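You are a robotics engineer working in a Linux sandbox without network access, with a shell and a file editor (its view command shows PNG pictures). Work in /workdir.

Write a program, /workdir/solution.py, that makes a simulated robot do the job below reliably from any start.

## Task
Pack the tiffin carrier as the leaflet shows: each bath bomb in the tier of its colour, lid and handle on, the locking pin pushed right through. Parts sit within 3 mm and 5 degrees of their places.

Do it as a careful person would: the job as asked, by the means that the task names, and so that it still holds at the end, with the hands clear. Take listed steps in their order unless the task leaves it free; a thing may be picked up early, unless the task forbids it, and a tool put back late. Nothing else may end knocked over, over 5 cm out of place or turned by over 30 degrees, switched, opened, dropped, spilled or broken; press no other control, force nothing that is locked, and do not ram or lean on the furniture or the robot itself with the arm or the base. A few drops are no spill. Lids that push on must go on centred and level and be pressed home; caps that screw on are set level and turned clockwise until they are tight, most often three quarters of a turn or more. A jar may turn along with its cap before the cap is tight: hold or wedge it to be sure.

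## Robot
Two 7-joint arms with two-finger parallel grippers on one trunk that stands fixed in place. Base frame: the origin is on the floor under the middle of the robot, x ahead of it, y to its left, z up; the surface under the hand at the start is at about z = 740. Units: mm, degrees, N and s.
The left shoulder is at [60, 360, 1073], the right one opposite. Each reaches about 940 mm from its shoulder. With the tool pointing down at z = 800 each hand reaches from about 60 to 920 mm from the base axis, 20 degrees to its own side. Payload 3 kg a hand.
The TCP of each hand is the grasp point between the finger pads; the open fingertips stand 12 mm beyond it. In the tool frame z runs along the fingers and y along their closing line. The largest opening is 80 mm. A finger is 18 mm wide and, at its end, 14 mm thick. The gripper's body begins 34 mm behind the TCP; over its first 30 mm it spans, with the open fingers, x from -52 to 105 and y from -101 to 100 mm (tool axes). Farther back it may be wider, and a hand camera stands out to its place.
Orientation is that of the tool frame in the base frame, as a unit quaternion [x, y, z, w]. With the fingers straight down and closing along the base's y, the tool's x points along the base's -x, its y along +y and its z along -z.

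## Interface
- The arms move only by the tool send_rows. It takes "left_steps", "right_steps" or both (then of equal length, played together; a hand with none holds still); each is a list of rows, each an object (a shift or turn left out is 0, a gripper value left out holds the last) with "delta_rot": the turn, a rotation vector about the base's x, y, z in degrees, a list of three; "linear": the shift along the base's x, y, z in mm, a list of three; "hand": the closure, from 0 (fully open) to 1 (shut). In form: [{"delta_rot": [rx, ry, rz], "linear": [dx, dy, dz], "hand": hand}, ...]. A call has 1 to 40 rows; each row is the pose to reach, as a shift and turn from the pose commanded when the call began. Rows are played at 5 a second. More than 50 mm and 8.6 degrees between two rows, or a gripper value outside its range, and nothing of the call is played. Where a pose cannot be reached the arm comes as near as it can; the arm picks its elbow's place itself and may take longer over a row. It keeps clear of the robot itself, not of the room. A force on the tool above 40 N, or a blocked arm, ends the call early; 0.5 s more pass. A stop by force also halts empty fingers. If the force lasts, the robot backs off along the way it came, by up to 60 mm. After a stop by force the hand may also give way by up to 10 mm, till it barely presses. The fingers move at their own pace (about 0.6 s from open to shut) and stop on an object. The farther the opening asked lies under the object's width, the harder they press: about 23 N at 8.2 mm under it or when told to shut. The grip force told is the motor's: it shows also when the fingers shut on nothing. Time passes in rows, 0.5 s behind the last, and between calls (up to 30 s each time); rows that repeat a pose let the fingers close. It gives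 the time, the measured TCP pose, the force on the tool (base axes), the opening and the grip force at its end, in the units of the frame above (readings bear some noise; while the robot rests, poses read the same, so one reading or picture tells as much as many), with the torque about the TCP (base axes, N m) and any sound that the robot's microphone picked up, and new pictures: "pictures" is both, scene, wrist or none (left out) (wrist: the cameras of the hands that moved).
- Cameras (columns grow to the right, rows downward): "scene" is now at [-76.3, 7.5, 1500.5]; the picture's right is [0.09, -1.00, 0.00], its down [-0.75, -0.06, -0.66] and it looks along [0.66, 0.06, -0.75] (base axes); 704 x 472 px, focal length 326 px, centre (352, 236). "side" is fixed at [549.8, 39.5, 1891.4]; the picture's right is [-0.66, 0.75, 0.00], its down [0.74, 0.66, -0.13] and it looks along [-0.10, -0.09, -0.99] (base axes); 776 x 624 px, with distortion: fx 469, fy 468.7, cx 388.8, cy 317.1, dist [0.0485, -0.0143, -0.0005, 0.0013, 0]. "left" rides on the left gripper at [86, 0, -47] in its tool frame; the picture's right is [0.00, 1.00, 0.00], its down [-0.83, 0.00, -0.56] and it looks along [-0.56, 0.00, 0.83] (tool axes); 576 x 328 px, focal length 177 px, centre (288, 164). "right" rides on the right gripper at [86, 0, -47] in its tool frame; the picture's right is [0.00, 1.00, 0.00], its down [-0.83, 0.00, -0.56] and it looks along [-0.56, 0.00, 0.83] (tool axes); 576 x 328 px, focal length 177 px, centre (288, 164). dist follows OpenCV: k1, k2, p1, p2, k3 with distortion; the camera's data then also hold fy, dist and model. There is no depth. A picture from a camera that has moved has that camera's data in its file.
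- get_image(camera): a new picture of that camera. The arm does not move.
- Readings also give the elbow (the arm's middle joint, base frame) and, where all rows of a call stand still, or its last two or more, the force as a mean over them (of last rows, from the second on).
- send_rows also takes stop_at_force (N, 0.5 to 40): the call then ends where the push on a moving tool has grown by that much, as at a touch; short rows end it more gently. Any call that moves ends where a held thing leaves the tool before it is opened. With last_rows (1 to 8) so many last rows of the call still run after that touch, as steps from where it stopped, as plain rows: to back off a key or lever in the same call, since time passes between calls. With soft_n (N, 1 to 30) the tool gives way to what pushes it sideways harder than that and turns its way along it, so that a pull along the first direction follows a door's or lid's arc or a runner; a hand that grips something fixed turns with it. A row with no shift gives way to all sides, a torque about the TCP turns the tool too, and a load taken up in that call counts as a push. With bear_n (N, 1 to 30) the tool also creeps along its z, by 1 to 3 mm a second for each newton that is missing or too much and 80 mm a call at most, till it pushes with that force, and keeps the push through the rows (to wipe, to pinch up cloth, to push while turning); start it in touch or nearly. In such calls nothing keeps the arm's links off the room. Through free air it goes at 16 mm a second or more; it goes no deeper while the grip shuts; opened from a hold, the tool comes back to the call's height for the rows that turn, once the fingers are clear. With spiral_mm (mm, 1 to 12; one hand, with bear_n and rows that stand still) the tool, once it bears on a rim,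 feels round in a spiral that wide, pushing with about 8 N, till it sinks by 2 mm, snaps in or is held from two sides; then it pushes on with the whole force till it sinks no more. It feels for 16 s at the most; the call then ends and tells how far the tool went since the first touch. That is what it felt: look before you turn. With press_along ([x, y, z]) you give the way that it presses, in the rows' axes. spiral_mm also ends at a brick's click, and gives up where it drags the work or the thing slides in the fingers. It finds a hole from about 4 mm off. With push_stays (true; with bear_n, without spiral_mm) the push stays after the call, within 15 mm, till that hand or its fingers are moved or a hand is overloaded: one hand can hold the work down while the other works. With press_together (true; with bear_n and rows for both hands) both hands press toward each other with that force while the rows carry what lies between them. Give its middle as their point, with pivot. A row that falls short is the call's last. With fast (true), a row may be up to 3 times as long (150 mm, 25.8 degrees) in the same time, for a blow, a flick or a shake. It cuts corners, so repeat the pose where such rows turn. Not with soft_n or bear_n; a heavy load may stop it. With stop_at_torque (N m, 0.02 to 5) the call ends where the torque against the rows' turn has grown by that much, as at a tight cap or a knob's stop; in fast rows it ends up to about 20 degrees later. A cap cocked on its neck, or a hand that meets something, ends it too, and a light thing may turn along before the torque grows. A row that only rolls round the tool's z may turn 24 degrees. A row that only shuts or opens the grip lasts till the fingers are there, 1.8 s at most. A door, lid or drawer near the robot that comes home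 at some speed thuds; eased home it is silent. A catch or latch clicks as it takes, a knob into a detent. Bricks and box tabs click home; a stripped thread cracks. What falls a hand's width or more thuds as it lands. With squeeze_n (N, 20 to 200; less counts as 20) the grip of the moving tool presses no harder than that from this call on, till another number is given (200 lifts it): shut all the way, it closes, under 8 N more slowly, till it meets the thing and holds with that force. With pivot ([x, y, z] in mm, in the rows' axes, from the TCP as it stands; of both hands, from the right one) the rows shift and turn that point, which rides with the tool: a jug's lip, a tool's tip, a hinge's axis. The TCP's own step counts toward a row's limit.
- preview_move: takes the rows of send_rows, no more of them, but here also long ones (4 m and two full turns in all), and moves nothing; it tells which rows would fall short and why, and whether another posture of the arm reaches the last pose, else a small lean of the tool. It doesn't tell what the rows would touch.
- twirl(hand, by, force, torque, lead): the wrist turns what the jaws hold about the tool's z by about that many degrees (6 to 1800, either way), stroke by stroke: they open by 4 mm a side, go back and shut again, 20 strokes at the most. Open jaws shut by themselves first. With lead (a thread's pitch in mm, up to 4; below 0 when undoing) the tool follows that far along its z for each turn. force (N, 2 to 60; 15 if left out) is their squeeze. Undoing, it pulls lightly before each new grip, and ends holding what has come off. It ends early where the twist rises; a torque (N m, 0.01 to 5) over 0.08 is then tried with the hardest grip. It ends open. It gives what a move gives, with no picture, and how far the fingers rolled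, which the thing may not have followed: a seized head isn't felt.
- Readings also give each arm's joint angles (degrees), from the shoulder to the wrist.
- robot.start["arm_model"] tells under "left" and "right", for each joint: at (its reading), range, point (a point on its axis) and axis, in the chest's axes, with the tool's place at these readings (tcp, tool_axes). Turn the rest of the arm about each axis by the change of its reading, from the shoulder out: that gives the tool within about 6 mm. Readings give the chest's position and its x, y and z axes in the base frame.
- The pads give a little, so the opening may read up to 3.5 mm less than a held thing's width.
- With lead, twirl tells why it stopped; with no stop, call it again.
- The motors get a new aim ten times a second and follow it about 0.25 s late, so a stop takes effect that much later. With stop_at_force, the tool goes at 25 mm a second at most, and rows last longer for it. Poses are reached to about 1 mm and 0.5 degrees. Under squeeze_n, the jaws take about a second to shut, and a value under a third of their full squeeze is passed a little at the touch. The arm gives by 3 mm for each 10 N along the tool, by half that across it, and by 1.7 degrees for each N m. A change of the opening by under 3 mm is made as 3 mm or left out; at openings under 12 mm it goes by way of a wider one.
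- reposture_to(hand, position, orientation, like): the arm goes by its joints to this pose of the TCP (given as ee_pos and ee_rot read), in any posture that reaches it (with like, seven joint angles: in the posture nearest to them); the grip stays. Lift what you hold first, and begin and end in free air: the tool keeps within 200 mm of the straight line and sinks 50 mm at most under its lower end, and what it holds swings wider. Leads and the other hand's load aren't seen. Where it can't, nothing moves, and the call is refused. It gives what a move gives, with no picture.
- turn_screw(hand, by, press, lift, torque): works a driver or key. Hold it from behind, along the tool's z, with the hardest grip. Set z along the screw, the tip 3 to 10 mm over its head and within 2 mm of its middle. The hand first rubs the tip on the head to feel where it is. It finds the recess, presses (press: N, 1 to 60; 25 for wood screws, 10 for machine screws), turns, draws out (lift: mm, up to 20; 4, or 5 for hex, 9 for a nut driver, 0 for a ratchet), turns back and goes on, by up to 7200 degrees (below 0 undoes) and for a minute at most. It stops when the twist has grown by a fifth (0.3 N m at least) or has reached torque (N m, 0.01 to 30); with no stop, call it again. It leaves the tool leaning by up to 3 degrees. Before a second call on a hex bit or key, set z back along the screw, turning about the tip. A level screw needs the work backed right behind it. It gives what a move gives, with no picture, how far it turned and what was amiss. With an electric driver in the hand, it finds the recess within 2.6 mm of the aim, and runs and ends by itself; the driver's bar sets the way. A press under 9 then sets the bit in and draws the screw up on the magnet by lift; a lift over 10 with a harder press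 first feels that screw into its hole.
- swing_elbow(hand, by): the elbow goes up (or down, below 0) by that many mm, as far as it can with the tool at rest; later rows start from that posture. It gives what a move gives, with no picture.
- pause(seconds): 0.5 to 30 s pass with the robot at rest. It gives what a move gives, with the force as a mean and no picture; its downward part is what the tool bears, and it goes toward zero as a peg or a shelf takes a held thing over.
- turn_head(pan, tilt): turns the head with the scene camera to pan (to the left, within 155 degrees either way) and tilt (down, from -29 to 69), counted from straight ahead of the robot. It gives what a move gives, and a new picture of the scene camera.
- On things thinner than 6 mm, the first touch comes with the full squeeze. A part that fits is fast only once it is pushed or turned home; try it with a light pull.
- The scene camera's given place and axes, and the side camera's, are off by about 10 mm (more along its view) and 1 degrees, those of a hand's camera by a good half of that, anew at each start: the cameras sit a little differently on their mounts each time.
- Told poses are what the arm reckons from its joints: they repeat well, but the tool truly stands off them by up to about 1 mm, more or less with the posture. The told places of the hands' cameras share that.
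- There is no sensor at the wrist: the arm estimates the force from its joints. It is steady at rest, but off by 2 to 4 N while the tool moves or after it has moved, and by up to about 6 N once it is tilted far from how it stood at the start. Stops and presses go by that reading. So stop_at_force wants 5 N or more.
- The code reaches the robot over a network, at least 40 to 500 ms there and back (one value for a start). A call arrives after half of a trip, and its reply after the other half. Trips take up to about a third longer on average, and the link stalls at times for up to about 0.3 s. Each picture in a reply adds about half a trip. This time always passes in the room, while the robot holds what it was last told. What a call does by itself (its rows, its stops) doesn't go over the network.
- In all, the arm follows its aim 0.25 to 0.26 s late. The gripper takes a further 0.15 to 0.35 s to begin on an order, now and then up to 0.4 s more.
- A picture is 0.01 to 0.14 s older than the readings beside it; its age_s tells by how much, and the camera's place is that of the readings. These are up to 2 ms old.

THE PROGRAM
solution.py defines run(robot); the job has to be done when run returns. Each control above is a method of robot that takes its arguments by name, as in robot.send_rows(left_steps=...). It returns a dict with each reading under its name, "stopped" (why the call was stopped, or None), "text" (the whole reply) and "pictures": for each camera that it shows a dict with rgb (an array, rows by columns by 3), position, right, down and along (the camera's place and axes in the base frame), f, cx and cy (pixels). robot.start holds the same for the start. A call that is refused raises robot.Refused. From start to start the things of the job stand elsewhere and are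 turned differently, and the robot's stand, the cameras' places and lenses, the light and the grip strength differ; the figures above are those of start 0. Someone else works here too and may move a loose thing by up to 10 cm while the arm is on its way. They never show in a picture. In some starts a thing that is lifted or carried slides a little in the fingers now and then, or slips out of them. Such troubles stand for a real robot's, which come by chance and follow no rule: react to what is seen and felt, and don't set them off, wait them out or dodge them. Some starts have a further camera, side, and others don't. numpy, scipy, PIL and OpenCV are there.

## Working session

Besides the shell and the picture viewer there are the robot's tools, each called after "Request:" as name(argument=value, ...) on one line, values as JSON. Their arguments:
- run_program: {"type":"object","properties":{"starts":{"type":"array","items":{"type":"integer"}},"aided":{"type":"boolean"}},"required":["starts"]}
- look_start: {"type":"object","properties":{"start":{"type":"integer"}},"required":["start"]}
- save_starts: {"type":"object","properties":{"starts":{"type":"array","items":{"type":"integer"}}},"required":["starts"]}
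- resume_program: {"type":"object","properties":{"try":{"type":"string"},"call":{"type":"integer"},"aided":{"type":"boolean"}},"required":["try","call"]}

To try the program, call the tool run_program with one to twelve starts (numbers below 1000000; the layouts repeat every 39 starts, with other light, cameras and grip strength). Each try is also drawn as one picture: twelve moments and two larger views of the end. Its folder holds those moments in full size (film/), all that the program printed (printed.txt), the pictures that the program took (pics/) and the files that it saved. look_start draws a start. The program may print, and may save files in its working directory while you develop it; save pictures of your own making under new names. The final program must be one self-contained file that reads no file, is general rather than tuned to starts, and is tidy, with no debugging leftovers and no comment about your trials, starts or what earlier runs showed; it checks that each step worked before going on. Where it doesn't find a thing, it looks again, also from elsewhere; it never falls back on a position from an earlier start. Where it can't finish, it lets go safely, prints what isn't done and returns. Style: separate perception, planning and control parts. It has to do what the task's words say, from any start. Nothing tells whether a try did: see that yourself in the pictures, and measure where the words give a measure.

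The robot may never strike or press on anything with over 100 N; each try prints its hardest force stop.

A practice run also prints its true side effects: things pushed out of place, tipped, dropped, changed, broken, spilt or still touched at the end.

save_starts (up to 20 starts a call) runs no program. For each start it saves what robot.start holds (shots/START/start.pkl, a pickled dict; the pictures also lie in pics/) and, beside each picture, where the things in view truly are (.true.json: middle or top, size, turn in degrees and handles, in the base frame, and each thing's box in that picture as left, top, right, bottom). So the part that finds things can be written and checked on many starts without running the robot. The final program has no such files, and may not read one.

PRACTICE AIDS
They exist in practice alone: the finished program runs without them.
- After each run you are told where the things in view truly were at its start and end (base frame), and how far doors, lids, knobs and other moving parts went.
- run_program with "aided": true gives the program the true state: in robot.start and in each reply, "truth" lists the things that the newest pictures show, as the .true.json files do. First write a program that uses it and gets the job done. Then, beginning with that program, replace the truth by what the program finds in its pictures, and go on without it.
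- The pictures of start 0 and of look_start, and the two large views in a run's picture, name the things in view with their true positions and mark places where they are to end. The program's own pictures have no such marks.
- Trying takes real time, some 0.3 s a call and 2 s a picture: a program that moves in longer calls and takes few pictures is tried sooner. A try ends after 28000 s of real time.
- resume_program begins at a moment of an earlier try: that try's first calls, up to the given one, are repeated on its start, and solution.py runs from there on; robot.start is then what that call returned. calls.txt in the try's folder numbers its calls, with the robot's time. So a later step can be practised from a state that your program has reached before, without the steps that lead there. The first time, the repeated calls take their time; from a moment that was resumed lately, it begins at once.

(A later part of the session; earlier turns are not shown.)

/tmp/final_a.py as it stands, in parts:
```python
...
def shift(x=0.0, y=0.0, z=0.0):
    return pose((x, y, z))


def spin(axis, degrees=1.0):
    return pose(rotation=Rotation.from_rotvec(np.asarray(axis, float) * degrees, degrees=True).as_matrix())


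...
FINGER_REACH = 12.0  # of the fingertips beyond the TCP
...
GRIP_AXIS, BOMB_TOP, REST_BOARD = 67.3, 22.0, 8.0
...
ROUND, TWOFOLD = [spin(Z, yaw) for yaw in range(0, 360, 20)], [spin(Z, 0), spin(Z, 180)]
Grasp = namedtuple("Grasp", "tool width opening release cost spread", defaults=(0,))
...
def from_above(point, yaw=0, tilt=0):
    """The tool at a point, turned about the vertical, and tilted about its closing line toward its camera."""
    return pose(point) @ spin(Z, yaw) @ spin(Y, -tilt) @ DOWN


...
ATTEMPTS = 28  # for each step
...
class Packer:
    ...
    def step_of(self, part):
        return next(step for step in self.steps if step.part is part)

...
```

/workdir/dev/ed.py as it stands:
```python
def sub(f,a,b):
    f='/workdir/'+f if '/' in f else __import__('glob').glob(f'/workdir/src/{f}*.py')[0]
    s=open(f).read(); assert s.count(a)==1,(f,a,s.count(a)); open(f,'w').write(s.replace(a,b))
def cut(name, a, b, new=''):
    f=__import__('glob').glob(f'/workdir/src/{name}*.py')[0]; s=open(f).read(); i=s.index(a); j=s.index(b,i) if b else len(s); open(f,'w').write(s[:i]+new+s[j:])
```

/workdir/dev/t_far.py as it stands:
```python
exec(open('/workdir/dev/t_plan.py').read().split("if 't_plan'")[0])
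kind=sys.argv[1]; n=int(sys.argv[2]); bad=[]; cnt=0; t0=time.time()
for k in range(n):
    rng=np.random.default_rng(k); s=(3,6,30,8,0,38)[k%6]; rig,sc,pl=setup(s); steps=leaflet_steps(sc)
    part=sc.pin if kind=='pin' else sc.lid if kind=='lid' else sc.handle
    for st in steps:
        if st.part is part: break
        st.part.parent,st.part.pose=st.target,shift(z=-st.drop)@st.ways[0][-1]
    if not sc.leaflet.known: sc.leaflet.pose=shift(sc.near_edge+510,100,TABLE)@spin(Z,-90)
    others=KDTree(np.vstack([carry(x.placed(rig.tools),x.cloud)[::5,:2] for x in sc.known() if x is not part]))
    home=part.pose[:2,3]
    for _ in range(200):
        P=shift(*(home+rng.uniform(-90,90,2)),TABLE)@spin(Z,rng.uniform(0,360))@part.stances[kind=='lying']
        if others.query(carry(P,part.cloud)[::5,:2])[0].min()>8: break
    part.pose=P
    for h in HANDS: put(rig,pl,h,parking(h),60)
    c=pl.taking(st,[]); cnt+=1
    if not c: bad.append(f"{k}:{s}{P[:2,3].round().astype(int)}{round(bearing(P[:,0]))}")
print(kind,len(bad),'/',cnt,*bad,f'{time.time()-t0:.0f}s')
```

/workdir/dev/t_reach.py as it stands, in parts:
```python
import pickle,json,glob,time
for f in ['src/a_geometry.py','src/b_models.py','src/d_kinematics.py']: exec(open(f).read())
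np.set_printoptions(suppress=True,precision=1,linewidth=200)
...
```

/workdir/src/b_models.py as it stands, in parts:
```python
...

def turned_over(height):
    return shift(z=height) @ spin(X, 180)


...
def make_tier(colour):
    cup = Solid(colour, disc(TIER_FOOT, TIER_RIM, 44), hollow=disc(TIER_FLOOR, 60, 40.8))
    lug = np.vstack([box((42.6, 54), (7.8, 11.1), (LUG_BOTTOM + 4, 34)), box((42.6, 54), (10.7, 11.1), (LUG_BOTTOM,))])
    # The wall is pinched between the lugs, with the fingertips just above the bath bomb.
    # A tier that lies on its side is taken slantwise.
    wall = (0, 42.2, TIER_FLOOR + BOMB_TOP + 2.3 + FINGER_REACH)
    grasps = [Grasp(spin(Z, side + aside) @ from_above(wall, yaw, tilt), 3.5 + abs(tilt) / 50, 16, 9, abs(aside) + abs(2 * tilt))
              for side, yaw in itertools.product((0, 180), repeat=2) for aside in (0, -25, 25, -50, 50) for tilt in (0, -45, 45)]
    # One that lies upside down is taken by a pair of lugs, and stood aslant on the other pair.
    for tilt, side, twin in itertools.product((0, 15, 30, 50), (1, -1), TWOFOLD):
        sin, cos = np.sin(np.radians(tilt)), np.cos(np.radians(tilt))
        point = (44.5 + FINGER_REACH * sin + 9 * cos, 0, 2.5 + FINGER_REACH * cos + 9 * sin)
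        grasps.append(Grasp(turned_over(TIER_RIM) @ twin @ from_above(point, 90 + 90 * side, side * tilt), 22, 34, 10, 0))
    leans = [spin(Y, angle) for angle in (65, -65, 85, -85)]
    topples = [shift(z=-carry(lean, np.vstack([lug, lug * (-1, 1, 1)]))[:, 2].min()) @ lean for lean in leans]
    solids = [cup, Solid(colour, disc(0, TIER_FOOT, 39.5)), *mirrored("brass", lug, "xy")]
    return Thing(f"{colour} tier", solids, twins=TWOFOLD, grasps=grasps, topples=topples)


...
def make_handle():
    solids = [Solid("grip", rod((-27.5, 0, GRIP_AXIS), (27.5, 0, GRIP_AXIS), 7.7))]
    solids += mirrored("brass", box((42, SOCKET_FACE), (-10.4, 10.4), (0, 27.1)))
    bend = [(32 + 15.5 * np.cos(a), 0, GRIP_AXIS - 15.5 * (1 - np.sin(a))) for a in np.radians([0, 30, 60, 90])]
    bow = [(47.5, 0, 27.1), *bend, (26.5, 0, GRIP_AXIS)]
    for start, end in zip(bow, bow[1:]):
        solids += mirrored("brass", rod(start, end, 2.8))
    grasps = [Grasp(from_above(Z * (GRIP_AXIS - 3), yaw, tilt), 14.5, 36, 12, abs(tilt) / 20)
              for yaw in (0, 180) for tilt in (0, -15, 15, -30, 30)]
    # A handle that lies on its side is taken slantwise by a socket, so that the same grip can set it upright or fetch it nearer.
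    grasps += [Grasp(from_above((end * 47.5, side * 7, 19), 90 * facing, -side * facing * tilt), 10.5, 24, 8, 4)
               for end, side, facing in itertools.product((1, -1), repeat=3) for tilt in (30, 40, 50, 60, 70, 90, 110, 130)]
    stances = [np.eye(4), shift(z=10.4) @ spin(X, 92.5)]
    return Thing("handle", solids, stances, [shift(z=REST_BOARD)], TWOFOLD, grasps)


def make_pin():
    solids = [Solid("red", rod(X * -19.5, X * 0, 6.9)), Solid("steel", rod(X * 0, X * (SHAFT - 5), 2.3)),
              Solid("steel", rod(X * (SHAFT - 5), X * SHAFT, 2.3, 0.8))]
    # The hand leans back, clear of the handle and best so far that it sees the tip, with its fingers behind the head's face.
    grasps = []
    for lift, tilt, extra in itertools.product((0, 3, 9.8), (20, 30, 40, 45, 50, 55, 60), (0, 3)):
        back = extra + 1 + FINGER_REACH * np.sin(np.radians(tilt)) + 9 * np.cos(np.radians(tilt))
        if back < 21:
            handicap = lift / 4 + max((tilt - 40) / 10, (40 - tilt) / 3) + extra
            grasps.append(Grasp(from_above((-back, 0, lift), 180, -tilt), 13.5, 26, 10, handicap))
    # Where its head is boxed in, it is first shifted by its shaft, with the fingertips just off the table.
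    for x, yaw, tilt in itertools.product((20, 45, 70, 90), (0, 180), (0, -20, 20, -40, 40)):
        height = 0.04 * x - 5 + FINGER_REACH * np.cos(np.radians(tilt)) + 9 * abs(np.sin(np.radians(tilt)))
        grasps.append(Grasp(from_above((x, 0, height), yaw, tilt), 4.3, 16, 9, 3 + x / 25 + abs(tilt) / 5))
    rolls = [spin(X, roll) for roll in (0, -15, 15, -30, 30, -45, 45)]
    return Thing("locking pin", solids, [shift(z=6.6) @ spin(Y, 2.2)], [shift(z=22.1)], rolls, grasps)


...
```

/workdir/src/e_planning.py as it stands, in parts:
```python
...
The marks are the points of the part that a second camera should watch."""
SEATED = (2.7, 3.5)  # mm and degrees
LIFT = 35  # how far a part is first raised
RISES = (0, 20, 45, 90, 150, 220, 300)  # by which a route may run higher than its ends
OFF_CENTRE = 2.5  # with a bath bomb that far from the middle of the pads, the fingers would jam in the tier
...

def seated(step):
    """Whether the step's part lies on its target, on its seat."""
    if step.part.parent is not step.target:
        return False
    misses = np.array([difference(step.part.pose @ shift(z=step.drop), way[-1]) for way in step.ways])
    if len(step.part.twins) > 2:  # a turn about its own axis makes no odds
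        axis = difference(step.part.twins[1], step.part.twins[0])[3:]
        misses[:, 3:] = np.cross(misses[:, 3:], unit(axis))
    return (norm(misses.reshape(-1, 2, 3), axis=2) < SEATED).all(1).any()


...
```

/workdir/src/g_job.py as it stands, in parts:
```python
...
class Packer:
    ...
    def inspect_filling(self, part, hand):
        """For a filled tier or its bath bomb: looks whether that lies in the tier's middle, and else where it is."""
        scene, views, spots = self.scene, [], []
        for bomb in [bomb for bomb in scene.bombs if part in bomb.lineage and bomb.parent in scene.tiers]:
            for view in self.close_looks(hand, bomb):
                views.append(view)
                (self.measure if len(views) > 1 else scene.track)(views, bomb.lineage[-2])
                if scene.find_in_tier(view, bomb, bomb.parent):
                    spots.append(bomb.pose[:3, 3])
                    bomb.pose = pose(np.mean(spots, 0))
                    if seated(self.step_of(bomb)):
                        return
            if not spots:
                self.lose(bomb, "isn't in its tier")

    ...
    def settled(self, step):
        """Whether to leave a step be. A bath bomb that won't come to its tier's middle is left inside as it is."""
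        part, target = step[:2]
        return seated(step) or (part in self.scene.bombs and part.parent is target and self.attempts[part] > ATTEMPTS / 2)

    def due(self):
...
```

```bash
cd /workdir && cp -r src /tmp/src_074 && python - <<'EOF'
exec(open('dev/ed.py').read())
sub('e_planning', '''SEATED = (2.7, 3.5)  # mm and degrees
''', '''SEATED = (2.7, 3.5)  # mm and degrees
CENTRED = (2.0, 3.5)  # the same for a bath bomb, whose place in its tier is harder to measure
''')
sub('e_planning', '''def seated(step):
''', '''def seated(step, limits=SEATED):
''')
sub('e_planning', "axis=2) < SEATED)", "axis=2) < limits)")
sub('g_job', '''        """Whether to leave a step be. A bath bomb that won't come to its tier's middle is left inside as it is."""
        part, target = step[:2]
        return seated(step) or (part in self.scene.bombs and part.parent is target and self.attempts[part] > ATTEMPTS / 2)
''', '''        """Whether to leave a step be. A bath bomb that won't come to its tier's middle is at last left inside as it is."""
        part, spent = step.part, self.attempts[step.part] / ATTEMPTS
        if part not in self.scene.bombs or 0.25 < spent <= 0.5:
            return seated(step)
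        return seated(step, CENTRED) if spent <= 0.25 else part.parent is step.target
''')
sub('g_job', '''                    if seated(self.step_of(bomb)):''', '''                    if seated(self.step_of(bomb), CENTRED):''')
EOF
cat dev/t_plan.py; cat dev/build.py; cat src/c_scene.py
```

```text
exec(open('/workdir/dev/common.py').read())
class R: pass
def from_truth(sc,s,flip=0):
    T=truth(s)
    for t in sc.things:
        tr=T.get(t.name)
        if tr is None: continue
        yaw=tr['yaw']+(180 if t is sc.pin else 0); rot=spin(Z,yaw)
        if t is sc.handle and tr['tilt']>45: rot=rot@spin(Z,180*flip)@spin(X,92.5)
        if t is sc.pin: rot=rot@spin(Y,tr['tilt'])
        mid=(t.corners.min(0)+t.corners.max(0))/2
        t.pose=pose(np.array(tr['centre'])-carry(rot,mid))@rot
        if not t.perches: t.pose[2,3]=TABLE
        else: t.pose[2,3]+=max(0,TABLE-carry(t.pose,t.corners)[:,2].min())
def head_edge(s):
    st=pickle.load(open(f'shots/{s%39}/start.pkl','rb')); p=st['pictures']['scene']
    gx,gy=np.mgrid[150:600:5,-250:351:10]
    P=np.dstack([gx,gy,np.full(gx.shape,740.)])-p['position']
    z=P@p['along']; u=P@p['right']/z*p['f']+p['cx']; v=P@p['down']/z*p['f']+p['cy']
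    im=np.log(cv2.remap(np.asarray(p['rgb']),u.astype('f'),v.astype('f'),cv2.INTER_LINEAR)+4.)
    g=np.median(im.mean(-1),1); br=np.median(im[...,0]-im[...,2],1)>0.3
    ok=br&(g>np.median(g[-20:])-0.25)
    return gx[(ok-.5).cumsum().argmin(),0]
def setup(s,flip=0):
    r=R(); r.start=pickle.load(open(f'shots/{s}/start.pkl','rb')); rig=Rig(r); sc=Scene(); from_truth(sc,s,flip); sc.near_edge=min((220,270,320,415),key=lambda x:abs(x-head_edge(s))); return rig,sc,Planner(rig,sc)
def short(t): return t.name[0]+t.name.split()[-1][:3]
def put(rig,pl,h,t,op=None):
    rig.reading=dict(rig.reading); rig.reading[h+'_ee_pos']=t[:3,3]; rig.reading[h+'_ee_rot']=Rotation.from_matrix(t[:3,:3]).as_quat(); rig.reading[h+'_joint angles']=pl.posture(h,t)
    if op is not None: rig.reading[h+'_grip_width']=op
def plan_all(rig,sc,pl,only=None):
    o=[]
    for st in leaflet_steps(sc):
        t0=time.time(); tag=''
        if only is None or only(st):
          for k in range(3):
            for h in HANDS: put(rig,pl,h,parking(h),60)
            c=pl.taking(st,[])
            if not c: tag+=' **NONE**'; break
            part,h,g=c; t=part.placed(rig.tools)@g.tool; put(rig,pl,h,parking(h),g.opening)
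            if not pl.route(h,backed_off(t)): tag+=' **NOROUTE0**'
            put(rig,pl,h,shift(z=LIFT)@t,g.width)
            part.parent,part.pose=h,inv(g.tool); d=pl.putting(st,g)
            if not d: tag+=' **NOPUT**'; break
            end=pl.goal(d[0],d[1][0])@g.tool; legs=pl.route(h,end)
            if not legs: tag+=' **NOROUTE**'
            else:
                P=[p for l in legs for p in l]; hs=np.array([carry(p@part.pose,part.corners)[:,2].min()-TABLE for p in P]); gap=pl.room(h).gap(hand_solids(g.width)+[Solid('',carry(part.pose,part.corners))],max(legs,key=len))
                if hs.max()>max(90,hs[-1]+25) or gap<12: tag+=f' h{hs.max():.0f}/g{gap:.0f}'
            put(rig,pl,h,end)
            if part is sc.pin and d[0] is st:
                w=next(pl.watch_posts(*d),None)
                if w is None: tag+=' **NOWATCH**'
                else:
                    tag+=f' w{abs((w@CAMERA)[:3,2]@end[:3,1]):.1f}/{norm((w@CAMERA)[:3,3]-carry(part.placed(rig.tools),X*90)):.0f}'
                    if not pl.route(other(h),w): tag+='**NOWROUTE**'
            part.parent,part.pose=d[0].target,shift(z=-d[0].drop)@(d[0].ways[0] if part is sc.pin and not d[0].target else d[1])[-1]
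            if d[0] is st: tag+=f' {h[0]}{g.cost:.0f}'*int('via' in tag or g.cost>3.5); break
            tag+=f' via({short(part)},{h[0]}{g.cost:.0f})'
        dt=time.time()-t0
        if tag or dt>20: o.append(short(st.part)+tag+(f" {dt:.0f}s" if dt>20 else ''))
        st.part.parent,st.part.pose=st.target,shift(z=-st.drop)@st.ways[0][-1]
    return ' | '.join(o)
def disturb(sc,rng,t):
    others=KDTree(np.vstack([carry(x.pose,x.cloud)[::5,:2] for x in sc.known() if x is not t]))
    for _ in range(100):
        a=rng.uniform(0,6.28); d=rng.uniform(50,100); P=shift(d*np.cos(a),d*np.sin(a))@t.pose@spin(Z,rng.uniform(-20,20))
        if t.perches: P=shift(*P[:2,3],TABLE)@spin(Z,bearing(P[:,0]))@t.stances[0]
        if others.query(carry(P,t.cloud)[::5,:2])[0].min()>15 and P[0,3]>sc.near_edge+45: t.pose=P; return
if 't_plan' in sys.argv[0]:
  for a in sys.argv[1:]:
    if 'r' in a:
        n=int(a[1:]); rng=np.random.default_rng(n); rig,sc,pl=setup(n%39); t=sc.frame if n%3==0 else sc.parts[rng.integers(12)]; disturb(sc,rng,t)
        r=plan_all(rig,sc,pl,lambda st: t in st[:2] or t is sc.frame)
        if r: print(a,t,t.placed(rig.tools)[:2,3].round() if t is sc.frame else '',r,flush=True)
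    else:
        r=plan_all(*setup(int(a.strip('f')),'f' in a))
        if r: print(a,r,flush=True)
import sys,glob,base64,pickle
# build.py final | dev [state.pkl] [experiment.py]
s="\n\n\n".join(open(f).read().strip("\n") for f in sorted(glob.glob('/workdir/src/[a-z]_*.py')))+"\n"
if sys.argv[1]=='dev':
    r=''
    for a in sys.argv[2:]:
        if a.endswith('.pkl'): r=base64.b64encode(open(a,'rb').read()).decode()
    s+=f"\nRESUME={r!r}\n"+open('/workdir/dev/tail.py').read()
    for a in sys.argv[2:]:
        if a.endswith('.py'): s+=open(a).read()
compile(s,'solution.py','exec'); open('/workdir/solution.py','w').write(s); print(len(s.splitlines()),'lines')
# How far a fit may move a thing, in mm and degrees along and about its parent's axes.
STANDING = np.array([4, 4, 0.05, 0.02, 0.02, 4])
LOOSE = np.array([3, 3, 3, 3, 3, 3])
PLAY = np.array([0.7, 0.7, 0.1, 0.1, 0.1, 1.5])  # of a part on its seat
GRIPPED = np.array([1.2, 1.5, 2.5, 2, 3, 1.5])
# The share of a thing's outline that has to lie on edges of the picture: anywhere, and where it is expected.
SEEN, FAINT = 0.45, 0.33
CLEAR, CERTAIN = 0.6, 0.72  # the same where any pose is open, and where no other pose need be tried
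LEAST_OUTLINE = 20  # with fewer points of its outline in view, a thing counts as out of sight


class Scene:
    """All things of the job, and the means to find them and to measure their poses in pictures."""

    def __init__(self):
        self.frame, self.lid, self.handle, self.pin = make_frame(), make_lid(), make_handle(), make_pin()
        self.rest, self.leaflet = make_rest(), make_leaflet()
        self.tiers, self.bombs = [make_tier(c) for c in COLOURS], [make_bomb(c) for c in COLOURS]
        self.parts = [*self.tiers, *self.bombs, self.lid, self.frame, self.handle, self.pin]
        self.things = [*self.parts, self.rest, self.leaflet]
        self.near_edge = 0.0  # the x at which the table begins

    def known(self):
        return [thing for thing in self.things if thing.known]

    def members(self, thing):
        """The thing and all that it carries."""
        return [member for member in self.known() if thing in member.lineage]

    def held(self):
        return next((part for part in self.parts if part.parent in HANDS), None)

    def slack(self, thing, views):
        """Height and lean are left to a fit only where they are open, and on the table only with several pictures."""
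        if thing is self.pin and all(view.hand == thing.parent for view in views):
            return GRIPPED * (1, 1, 0.4, 1, 0.1, 1)  # its own hand's camera sees it edge on
        if thing.parent in HANDS:
            return GRIPPED
        return LOOSE if thing.parent is self.frame or (len(views) > 2 if thing.perches else not thing.level) else STANDING

    def fit(self, views, things, reaches=(4, 2.5, 1.5), calibrate=False):
        """Moves the things till their outlines lie on the pictures' edges; with calibrate the cameras' mounts, too.

        Every picture but the last is allowed a small error of its arm's pose, and every part they carry its play."""
        eyes = list({view.eye for view in views}) if calibrate else []
        riders = [member for thing in things for member in self.members(thing) if member not in things]
        slots = {item: 6 * k + np.arange(6) for k, item in enumerate([*things, *riders, *eyes, *views])}
        spreads = [self.slack(thing, views) for thing in things] + [PLAY] * len(riders) + [np.repeat((6.0, 0.7), 3)] * len(eyes)
        total = np.zeros(6 * len(slots))
        for view in views:
            doubt = 1 if calibrate else 0.001 if view is views[-1] else 1 if view.hand == views[-1].hand else 3
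            spreads.append(np.repeat((0.35, 0.05), 3) * doubt)
            total[slots[view]] = view.arm_error
        stiffness = np.concatenate(spreads) ** -2.0
        for thing in things:
            if thing.parent in HANDS:
                total[slots[thing]] = difference(thing.pose @ inv(thing.gripped), np.eye(4))
        for reach in reaches:
            contours = [Contour(view, member, self.known()) for view in views for member in (*things, *riders)]
            terms = [self.linearised(contour, reach, slots) for contour in contours if len(contour) >= 5]
            step = np.zeros_like(total)
            for tolerance in (reach, reach / 2, reach / 3, reach / 4):
                matrix, pull = np.diag(stiffness), -stiffness * total
                for columns, slopes, offsets, weights in terms:
                    weights = weights / (1 + ((offsets - slopes @ step[columns]) / tolerance) ** 2) / 0.8 ** 2
                    # An outline that is half a pixel too wide or too narrow all round says little about the range.
                    weighted = (slopes - weights @ slopes / (weights.sum() + 0.5 ** -2)) * weights[:, None]
                    matrix[np.ix_(columns, columns)] += weighted.T @ slopes
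                    pull[columns] += weighted.T @ offsets
                step = np.linalg.solve(matrix, pull)
            for thing, spread in zip(things, spreads):
                pivot = np.eye(4) if thing.parent in HANDS else thing.pose
                motion = step[slots[thing]] * ((1, 1, 0, 0, 0, 1) if spread is STANDING else 1)
                thing.pose = moved(pivot, motion) @ inv(pivot) @ thing.pose
            for eye in eyes:
                eye.correction = moved(eye.correction, step[slots[eye]])
            for view in views:
                view.nudge(step[slots[view]])
            for item in (*things, *eyes, *views):
                total[slots[item]] += step[slots[item]]

    @staticmethod
    def linearised(contour, reach, slots):
        """A contour's offsets from the picture's edges, and how they change with the unknowns that bear on them."""
        view = contour.view
        points, gradients = contour.gradients()
        blocks = {}
        for thing in filter(slots.__contains__, contour.thing.lineage):
            parent = thing.parent_pose(view.tools)
            blocks[thing] = levers(points, gradients, parent, (parent if thing.parent in HANDS else view.place(thing))[:3, 3])
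        if view.eye in slots:
            blocks[view.eye] = -levers(points, gradients, view.told, view.camera[:3, 3])
        if contour.thing.holder != view.hand:
            blocks[view] = -levers(points, gradients, np.eye(4), view.camera[:3, 3])
        return np.concatenate([slots[item] for item in blocks]), np.hstack(list(blocks.values())), *contour.measure(reach)

    def support(self, views, thing, tolerance=1.5):
        """The share of the visible outline of a thing and its load that lies on edges, and that outline's length."""
        hits = length = 0
        for view, member in itertools.product(views, self.members(thing)):
            contour = Contour(view, member, self.known())
            if len(contour):
                offsets, weights = contour.measure(max(2, tolerance))
                hits, length = hits + ((np.abs(offsets) < tolerance) & (weights > 0.25)).sum(), length + len(contour)
        return hits / (length + 5), length

    def likeness(self, thing):
        """The thing with its load as one body, whose topmost member comes first."""
        members = self.members(thing)
        if len(members) <= 1:
            return thing
        tools = dict.fromkeys(HANDS, np.eye(4))
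        frames = {member: inv(thing.placed(tools)) @ member.placed(tools) for member in members}
        members.sort(key=lambda member: -carry(frames[member], member.solids[0].centre)[2])
        solids = [solid.at(frames[member]) for member in members if member not in self.bombs for solid in member.solids]
        return Thing(thing.name, solids, twins=thing.twins)

    def adopt(self, views, thing, matches, tries=3):
        """Fits the thing from the likeliest of some (score, pose). Leaves it at the best, and gives its support."""
        matches, best = sorted(matches, key=lambda match: -match[0])[:tries], (0.0, 0.0, None)
        for score, thing.pose in matches:
            if score > 0.6 * matches[0][0]:
                self.fit(views, [thing], (6, 4, 2.5))
                if thing in self.tiers and thing.parent is None:
                    thing.pose = thing.pose @ spin(Z, lug_bearing(views, thing))
                    self.fit(views, [thing], (2,))
                share, length = self.support(views, thing, 2)
                share *= length >= LEAST_OUTLINE and not self.mistaken(views, thing, share)
                best = max(best, (share * score, share, thing.pose), key=lambda match: match[0])
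        thing.pose = best[2]
        return best[1]

    def mistaken(self, views, thing, share):
        """Whether a round part was fitted to a spot where the pictures show another thing that looks much the same."""
        radii = {part: np.ptp(part.corners[:, 1]) / 2 for part in (*self.bombs, *self.tiers, self.frame)
                 if part.known and part.parent is None and abs(part.pose[2, 3] - TABLE) < 3}

        def overlaps(rival):
            if thing in radii and rival in radii:
                return norm((rival.pose - thing.pose)[:2, 3]) < radii[rival] + radii[thing] - 8
            points = carry(inv(views[-1].place(thing)) @ views[-1].place(rival), rival.cloud)
            return thing in self.bombs and thing.solids[0].distance(points).min() < -6

        return any(rival is not thing and overlaps(rival) and self.support(views, rival, 3)[0] >= max(SEEN, 0.8 * share)
                   for rival in self.known())

    def find(self, views, thing, around=None, radius=150, least=SEEN):
        """Seeks a thing on the table, everywhere or near a point. Gives its support; if that is too low, 0 and no change."""
        before, body = (thing.parent, thing.pose), self.likeness(thing)
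        thing.parent = None
        starts = sightings(views, body, (*thing.stances, *thing.perches), around, radius)
        share = self.adopt(views, thing, [climb(views, body, start, scatter_on_table) for start in starts])
        if share < least:
            thing.parent, thing.pose, share = *before, 0.0
        return share

    def find_fallen(self, views, part, around, radius, least):
        """Like find, for a part that may lean, lie on its side or rest on another thing."""
        before, body = (part.parent, part.pose), self.likeness(part)
        part.parent = None
        starts = sightings(views, body, [shift(z=height) for height in range(5, 200, 20)], around, radius)
        climbs = sorted((climb(views, body, start, scatter_freely) for start in starts), key=lambda match: -match[0])
        turns = [np.eye(4)] + [spin(Z, yaw) @ spin(X, 90) for yaw in range(0, 360, 30)]
        poses, spots, centre = [], [], body.solids[0].centre
        for _, found in climbs:
            if len(spots) < 3 and all(norm(carry(found, centre) - spot) > 15 for spot in spots):
                spots.append(carry(found, centre))
                poses += [found] + [pose(spots[-1]) @ turn @ pose(-centre) for turn in turns]
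        # Upside down a round part looks much the same, so the more upright pose is preferred.
        matches = [(1 + 0.1 * placed[2, 2], placed) for placed in poses if placed[2, 2] > -0.5 or part.perches]
        share = self.adopt(views, part, matches, len(matches))
        if share < least:
            part.parent, part.pose, share = *before, 0.0
        return share

    def find_on_way(self, views, part, way, least):
        """Like find, for a part that has left the hand on its way into the frame, wherever on that way it rests."""
        def support_at(placed):
            part.pose = placed
            return self.support(views, part, 2)[0]

        before, part.parent = (part.parent, part.pose), self.frame
        part.pose = max(leg(way[1], way[-1], 2.5), key=support_at)
        share, length = self.track(views, part)
        if share < least or length < LEAST_OUTLINE:
            part.parent, part.pose, share = *before, 0.0
        return share

    def find_again(self, views, part, around, way):
        """Seeks a lost part, given the way on which it was last bound for the frame. Gives whether it is found.

        Two pictures may agree that it lies in a tier, on that way or on the table. Any other pose takes three, and so does
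        a part that may lean on the rest."""
        if len(views) < (3 if part.perches else 2):
            return False
        before = part.parent, part.pose
        for tier in self.empty_tiers(views[-1]) if part in self.bombs else ():
            spots = [part.pose[:3, 3] for view in views[-2:] if self.find_in_tier(view, part, tier)]
            if len(spots) == 2 and norm(spots[1] - spots[0]) < 4:
                return True
            part.parent, part.pose = before
        share = self.find_on_way(views[-3:], part, way, SEEN) if way else 0
        share = self.find(views[-6:], part, around, 200, max(SEEN, share + 0.1)) or share
        if share >= CERTAIN or len(views) < 3:
            return share >= CERTAIN
        # A bath bomb that shows on the table isn't sought elsewhere: a piece of its own tier might look as much like it.
        area = (part.pose[:3, 3], 30) if share and part in self.bombs else (around, 250)
        if part.grasps and self.find_fallen(views[-3:], part, *area, max(CLEAR, share + 0.1)):
            in_frame = inv(self.frame.pose) @ part.pose
            if way and min(norm((in_frame - stop)[:3] @ (*part.middle, 1)) for stop in leg(way[1], way[-1], 5)) < 12:
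                part.parent, part.pose = self.frame, in_frame
            return True
        return share > 0

    def find_near_edge(self, views):
        """The table's edge runs across in front of the robot, short of all things. Beyond it the table's colour prevails."""
        grid = np.mgrid[150:600:5, -250:351:20, TABLE:TABLE + 1][..., 0].transpose(1, 2, 0)
        pixels = [view.project(grid) for view in views]
        votes = sum(view.shows("table", at) - 0.4 * sample(view.open_sight, at) for view, at in zip(views, pixels))
        self.near_edge = min([grid[votes.sum(1).cumsum().argmin(), 0, 0]] + [thing.pose[0, 3] for thing in self.known()])

    def find_leaflet(self, views):
        """The leaflet stands behind the work and faces the robot. Its white alone doesn't tell it from a wall."""
        spots = np.array([shift(x, y, TABLE) @ spin(Z, yaw)
                          for x in range(600, 950, 7) for y in range(-300, 401, 50) for yaw in range(-114, -65, 4)])
        starts = spots[np.argsort(-resemblance(views, self.leaflet, spots))[:3]]
        self.adopt(views, self.leaflet, [climb(views, self.leaflet, start, scatter_on_table) for start in starts])

    def track(self, views, thing, drag=0):
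        """Measures a thing that should be close to where it is believed, and gives its support and its outline's length.

        It may also have been dragged a part of the given way, or have slid down in the fingers; a tier on the table may
        have its lugs elsewhere. A fit from such a start has to be clearly the better one."""
        before, best = (thing.pose, thing.gripped), (-1,)
        if thing.parent in HANDS:
            drag = views[-1].tools[thing.parent][2, :3] * -14
        trials = [(np.eye(4), (2.5, 1.5), 1.2), (np.eye(4), (6, 4, 2.5, 1.5), 1)]
        if norm(drag) > 5:
            trials += [(pose(drag * part), (4, 2.5, 1.5), 1) for part in (0.25, 0.5, 0.75, 1)]
        if thing in self.tiers and thing.parent is None:
            trials.append((thing.pose @ spin(Z, lug_bearing(views, thing)) @ inv(thing.pose), (4, 2.5, 1.5), 1))
        for motion, reaches, favour in trials:
            thing.pose, thing.gripped = (motion @ start for start in before)
            self.fit(views, [thing], reaches)
            share, length = self.support(views, thing)
            best = max(best, (favour * share ** 2 * length, share, length, thing.pose, thing.gripped), key=lambda t: t[0])
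            if share > 0.85 and length > 60:
                break
        _, share, length, *fitted = best
        thing.pose, thing.gripped = fitted if share >= FAINT and length >= LEAST_OUTLINE else before
        return share, length

    def reconsider(self, views, part):
        """A fall may have left a part leaning, or turned it over. It is taken to have, if that fits clearly better."""
        share = self.track(views, part)[0]
        best, trials = (max(CLEAR, share + 0.1), part.solids, part.pose), [(part.solids, shift(z=1) @ part.pose)]
        if part in self.tiers:
            trials.append((part.solids, part.pose @ turned_over(TIER_RIM)))
        if part in self.bombs:  # it is handled the same either way up
            trials.append(([solid.at(turned_over(BOMB_TOP)) for solid in part.solids], part.pose))
        for part.solids, part.pose in trials:
            best = max(best, (self.track(views, part)[0], part.solids, part.pose), key=lambda trial: trial[0])
        _, part.solids, part.pose = best

    def empty_tiers(self, view):
        """Yields the tiers that are believed empty and that the picture shows from close above."""
        for tier in self.tiers:
            if self.members(tier) == [tier] and tier.holder is None:
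                sight = (view.camera - view.place(tier))[:3, 3]
                if norm(sight) < 330 and angle_between(sight, Z) < 45 and self.track([view], tier)[0] >= SEEN:
                    yield tier

    def find_in_tier(self, view, bomb, tier):
        """Seeks a bath bomb on a tier's floor, where either face shows as a bright disc of its colour."""
        cell, others, seat = 0.5, [thing for thing in self.known() if thing is not bomb], tier.pose
        if tier.parent is self.frame:  # it has some play on its seat, and the bath bomb's place counts from its rim
            self.fit([view], [tier], (2.5, 1.5))
        placed, tier.pose = view.place(tier), seat
        grid = np.mgrid[-50:50:cell, -50:50:cell].transpose(1, 2, 0)
        points = carry(placed, np.dstack([grid, np.full(grid.shape[:2], TIER_FLOOR + BOMB_TOP - 1)]))
        pixels, ranges = view.project(points), norm(points - view.camera[:3, 3], axis=-1)[::4, ::4]
        clear = view.trace(pixels[::4, ::4].reshape(-1, 2), others)[0].reshape(ranges.shape) > ranges
        clear = cv2.erode(np.kron(clear, np.ones((4, 4))) * sample(view.open_sight, pixels), np.ones((9, 9)))
        colour, radii = bomb.solids[0].material, norm(np.mgrid[-60:61, -60:61], axis=0) * cell
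        coloured = 1 if colour == tier.solids[0].material else view.shows(colour, pixels)
        brightness = np.log(sample(view.rgb, pixels).max(-1) * coloured + 10)

        def mean(inner, outer):
            ring = ((radii >= inner) & (radii < outer)).astype(float)
            return cv2.filter2D(brightness * clear, -1, ring) / (cv2.filter2D(clear, -1, ring) + 1e-6)

        score = np.maximum(*(mean(edge - 2.5, edge) - mean(edge, edge + 2.5) for edge in (23.5, 25)))
        best = np.unravel_index((score * (norm(grid, axis=-1) < 18)).argmax(), score.shape)
        found = score[best] > 0.28
        if found:
            bomb.parent, bomb.pose = tier, shift(*grid[best], TIER_FLOOR)
        return found

    def find_in_hand(self, views, part):
        """Seeks a part that may have slid or turned between the fingers."""
        before, body = part.pose, self.likeness(part)
        body.parent = part.parent
        score, part.gripped = climb(views, body, before, scatter_in_grip)
        found = self.adopt(views, part, [(score, part.gripped)]) >= SEEN
        part.pose = part.gripped = part.pose if found else before
        return found


@lru_cache(32)
def probes(thing):
    """For each material of a thing, points just inside and well outside its edges, with weights of either sign."""
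    groups, rng = {}, np.random.default_rng(0)
    for solid in thing.solids:
        start, end, first, second = solid.edges
        pick = rng.choice(len(start), 200, p=norm(end - start, axis=1) / norm(end - start, axis=1).sum())
        middle, outward = (start + end)[pick] / 2, unit(first + second)[pick]
        depth = np.clip(0.25 * solid.radius, 5, 25)
        inner = middle - outward * min(0.4 * thickness(solid), depth)
        outer = middle + outward * depth
        free = np.min([part.distance(outer) for part in thing.solids if part.material == solid.material], 0) > depth / 2
        count = int(np.clip(solid.radius * 1.2, 8, 70))
        groups.setdefault(solid.material, []).append(np.stack([inner[free][:count], outer[free][:count]], 1))
    pairs = {material: np.vstack(group) for material, group in groups.items()}
    shares = unit([len(pair) ** 0.25 for pair in pairs.values()]) ** 2
    return [(material, pair.reshape(-1, 3), np.tile((1, -1), len(pair)) * share / len(pair))
            for (material, pair), share in zip(pairs.items(), shares)]


def thickness(solid):
    return np.ptp(solid.corners @ solid.planes[:, :3].T, axis=0).min()


def resemblance(views, thing, poses):
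    """For each pose, how much more the thing's inside than its surroundings look like its materials."""
    total = np.zeros(len(poses))
    for view in views:
        frames = (inv(view.camera) @ thing.parent_pose(view.tools) @ poses).astype(np.float32)
        for material, points, weights in probes(thing):
            local = points.astype(np.float32) @ frames[:, :3, :3].transpose(0, 2, 1) + frames[:, None, :3, 3]
            total += view.shows(material, view.pixels(local)) @ weights
    return total


def sightings(views, thing, stances, around, radius):
    """Yields a pose for each stance and each spot of the table over which the pictures show the thing's main material."""
    mark, cell = thing.solids[0], 5.0
    grid = np.mgrid[150:1150:cell, -650:750:cell].transpose(1, 2, 0)
    for stance in stances:
        centre = carry(stance, mark.centre)
        points = np.dstack([grid, np.full(grid.shape[:2], TABLE + centre[2])])
        pixels = [view.project(points) for view in views]
        votes = sum(view.shows(mark.material, at) for view, at in zip(views, pixels))
        votes /= sum(sample(view.open_sight, at) for view, at in zip(views, pixels)) + 0.5
        size = 0.5 * mark.radius / cell
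        votes = cv2.GaussianBlur(votes, (0, 0), size) - cv2.GaussianBlur(votes, (0, 0), 2 * size)
        if around is not None:
            votes[norm(grid - around[:2], axis=-1) > radius] = 0
        peaks = (votes == cv2.dilate(votes, np.ones((7, 7)))) & (votes > max(0.3 * votes.max(), 0.01))
        for spot in grid[peaks][np.argsort(-votes[peaks])[:4]]:
            yield shift(*(spot - centre[:2]), TABLE) @ stance


def scatter_freely(thing, poses, scale, rng, shifts=(1, 1, 1), turns=(1, 1, 1)):
    """The poses, shifted and turned at random about the thing's main solid."""
    mark, count = thing.solids[0], len(poses)
    angles = rng.normal(0, np.where(rng.random((count, 1)) < scale, 120, 10 * scale), (count, 3)) * turns
    centres = poses[:, :3] @ (*mark.centre, 1) + rng.normal(0, scale * (4 + 0.15 * mark.radius), (count, 3)) * shifts
    poses[:, :3, :3] = Rotation.from_rotvec(angles, degrees=True).as_matrix() @ poses[:, :3, :3]
    poses[:, :3, 3] = centres - poses[:, :3, :3] @ mark.centre
    return poses


scatter_on_table = partial(scatter_freely, shifts=(1, 1, 0), turns=(0, 0, 1))


def scatter_in_grip(thing, poses, scale, rng):
    """The poses, slid and turned at random in the plane of the finger pads."""
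    steps = rng.normal(0, scale, (len(poses), 6)) * (5, 0.5, 5, 2, 12, 2)
    poses[:, :3] = Rotation.from_rotvec(steps[:, 3:], degrees=True).as_matrix() @ poses[:, :3]
    poses[:, :3, 3] += steps[:, :3]
    return poses


def climb(views, thing, start, scatter):
    """A random search from a pose toward more resemblance. Gives the best score and its pose."""
    rng, poses = np.random.default_rng(0), start[None]
    for scale in (1, 0.7, 0.5, 0.3, 0.15):
        parents = poses[rng.integers(len(poses), size=100 if thing.twins is ROUND else 240)]
        trials = np.vstack([poses, scatter(thing, parents, scale, rng)])
        scores = resemblance(views, thing, trials)
        poses = trials[np.argsort(-scores)[:8]]
    return scores.max(), poses[0]


def lug_bearing(views, tier):
    """How far the tier's lugs stand turned from where they are believed. They show as pairs of brass specks."""
    angles, body, total = np.radians(np.arange(0, 360, 2)), Solid("", disc(0, TIER_RIM + 1, 45.5)), np.zeros(180)
    rings = np.array([np.column_stack([radius * np.cos(angles), radius * np.sin(angles), np.full(180, height)])
                      for radius in (48, 50, 52) for height in (28, 32)])
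    for view in views:
        frame = view.place(tier)
        eye, pixels = carry(inv(frame), view.camera[:3, 3]), view.project(carry(frame, rings))
        clear = np.isinf(body.first_hit(eye, unit(rings.reshape(-1, 3) - eye))).reshape(-1, 180)
        clear &= sample(view.open_sight, pixels) > 0.99
        logs = np.log(sample(view.rgb, pixels) + 8)
        specks = np.minimum(norm(logs - median_filter(logs, (1, 21, 1), mode="wrap"), axis=-1), 0.5)
        specks *= clear * view.shows("brass", pixels)
        total += (specks - clear * specks.sum() / max(clear.sum(), 1)).mean(0) * min(1, 200 / norm(eye)) ** 2
    total = total[:90] + total[90:]
    return wrap(2.0 * (sum(np.roll(total, step) for step in (-6, -5, 5, 6)) - total).argmax(), 180)
```

```bash
cd /workdir && python - <<'EOF'
exec(open('dev/ed.py').read())
sub('b_models', '''    stances = [np.eye(4), shift(z=10.4) @ spin(X, 92.5)]
''', '''    # Where its sockets can't be reached, it is first shifted by its grip, with the fingertips just off the table.
    for twin, yaw, tilt in itertools.product(TWOFOLD, (0, 180), (0, -20, 20, -40, 40)):
        tool = shift(z=GRIP_AXIS) @ twin @ spin(X, -90) @ from_above(Z * (finger_depth(tilt) - 5.5), yaw, tilt)
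        grasps.append(Grasp(tool, 14.5, 28, 10, 12 + abs(tilt) / 10))
    stances = [np.eye(4), shift(z=10.4) @ spin(X, 92.5)]
''')
sub('b_models', '''def turned_over(height):''', '''def finger_depth(tilt):
    """How far the fingertips of a tool that is tilted so reach below its TCP."""
    return FINGER_REACH * np.cos(np.radians(tilt)) + 9 * abs(np.sin(np.radians(tilt)))


def turned_over(height):''')
sub('b_models', '''        height = 0.04 * x - 5 + FINGER_REACH * np.cos(np.radians(tilt)) + 9 * abs(np.sin(np.radians(tilt)))
        grasps.append(Grasp(from_above((x, 0, height), yaw, tilt), 4.3, 16, 9, 3 + x / 25 + abs(tilt) / 5))
''', '''        point = (x, 0, 0.04 * x - 5 + finger_depth(tilt))
        grasps.append(Grasp(from_above(point, yaw, tilt), 4.3, 16, 9, 3 + x / 25 + abs(tilt) / 5))
''')
sub('b_models', '''        back = extra + 1 + FINGER_REACH * np.sin(np.radians(tilt)) + 9 * np.cos(np.radians(tilt))
''', '''        back = extra + 1 + finger_depth(90 - tilt)
''')
sub('b_models', '''        sin, cos = np.sin(np.radians(tilt)), np.cos(np.radians(tilt))
        point = (44.5 + FINGER_REACH * sin + 9 * cos, 0, 2.5 + FINGER_REACH * cos + 9 * sin)
''', '''        point = (44.5 + finger_depth(90 - tilt), 0, 2.5 + finger_depth(tilt))
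''')
EOF
cat dev/common.py | head -20; python dev/build.py final; (time python dev/t_far.py lying 60) 2>&1 | tail -5 &
(time python dev/t_far.py standing 60) 2>&1 | tail -5; wait
```

```text
import sys,glob,json,pickle,time,os,re
os.environ.setdefault('OMP_NUM_THREADS','1'); os.environ.setdefault('OPENBLAS_NUM_THREADS','1')
for f in sorted(glob.glob('/workdir/src/[a-f]_*.py')): exec(compile(open(f).read(),f,'exec'))
from PIL import Image, ImageDraw
cv2.setNumThreads(1)
np.set_printoptions(suppress=True,linewidth=200,precision=2)
MOUNT0=pose((85.8,0,-47.7),np.array([[0,1,0],[-0.8263,0,-0.5632],[-0.5632,0,0.8263]]).T)
def LV(f,eyes,opening=80):
    j=json.load(open(f.replace('.png','.json'))); j['rgb']=np.array(Image.open(f).convert('RGB')); h='left' if 'left' in f else 'right'
    v=View(j,eyes[h],h,{},{h:opening}); v.tools[h]=v.told@inv(MOUNT0); v.name=f; return v
def truth(s):
    T={}
    for f in glob.glob(f'/workdir/shots/{s%39}/pics/*.true.json'):
        for t in json.load(open(f))['things']: T[t['name'].replace('tiffin ','')]=t
    return T
def summary(thing,placed):
    c=carry(placed,(thing.corners.min(0)+thing.corners.max(0))/2); return c,bearing(placed[:,0]),angle_between(placed[:3,2],Z)
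def overlay(v,scene,things,sc=3,pad=12,gain=1.4,full=False):
    cs=[Contour(v,t,scene.known()) for t in things if t.known]; cs=[c for c in cs if len(c)]
    im=cv2.resize(np.clip(v.rgb*gain,0,255).astype(np.uint8),None,fx=sc,fy=sc,interpolation=cv2.INTER_CUBIC); A=[]
2050 lines
standing 3 / 60 13:6[887   3]-68 26:30[776  62]123 56:30[874  69]85 122s

real	2m2.614s
user	1m55.845s
sys	0m0.634s
lying 12 / 60 1:6[823  20]52 2:30[822  91]152 8:30[803 149]115 13:6[887   3]-68 14:30[894  36]-107 20:30[762 149]-110 26:30[776  62]123 32:30[773  74]136 38:30[858 139]14 44:30[748 115]-36 50:30[756  71]145 56:30[853  36]-148 247s

real	4m8.244s
user	3m51.447s
sys	0m0.653s
```

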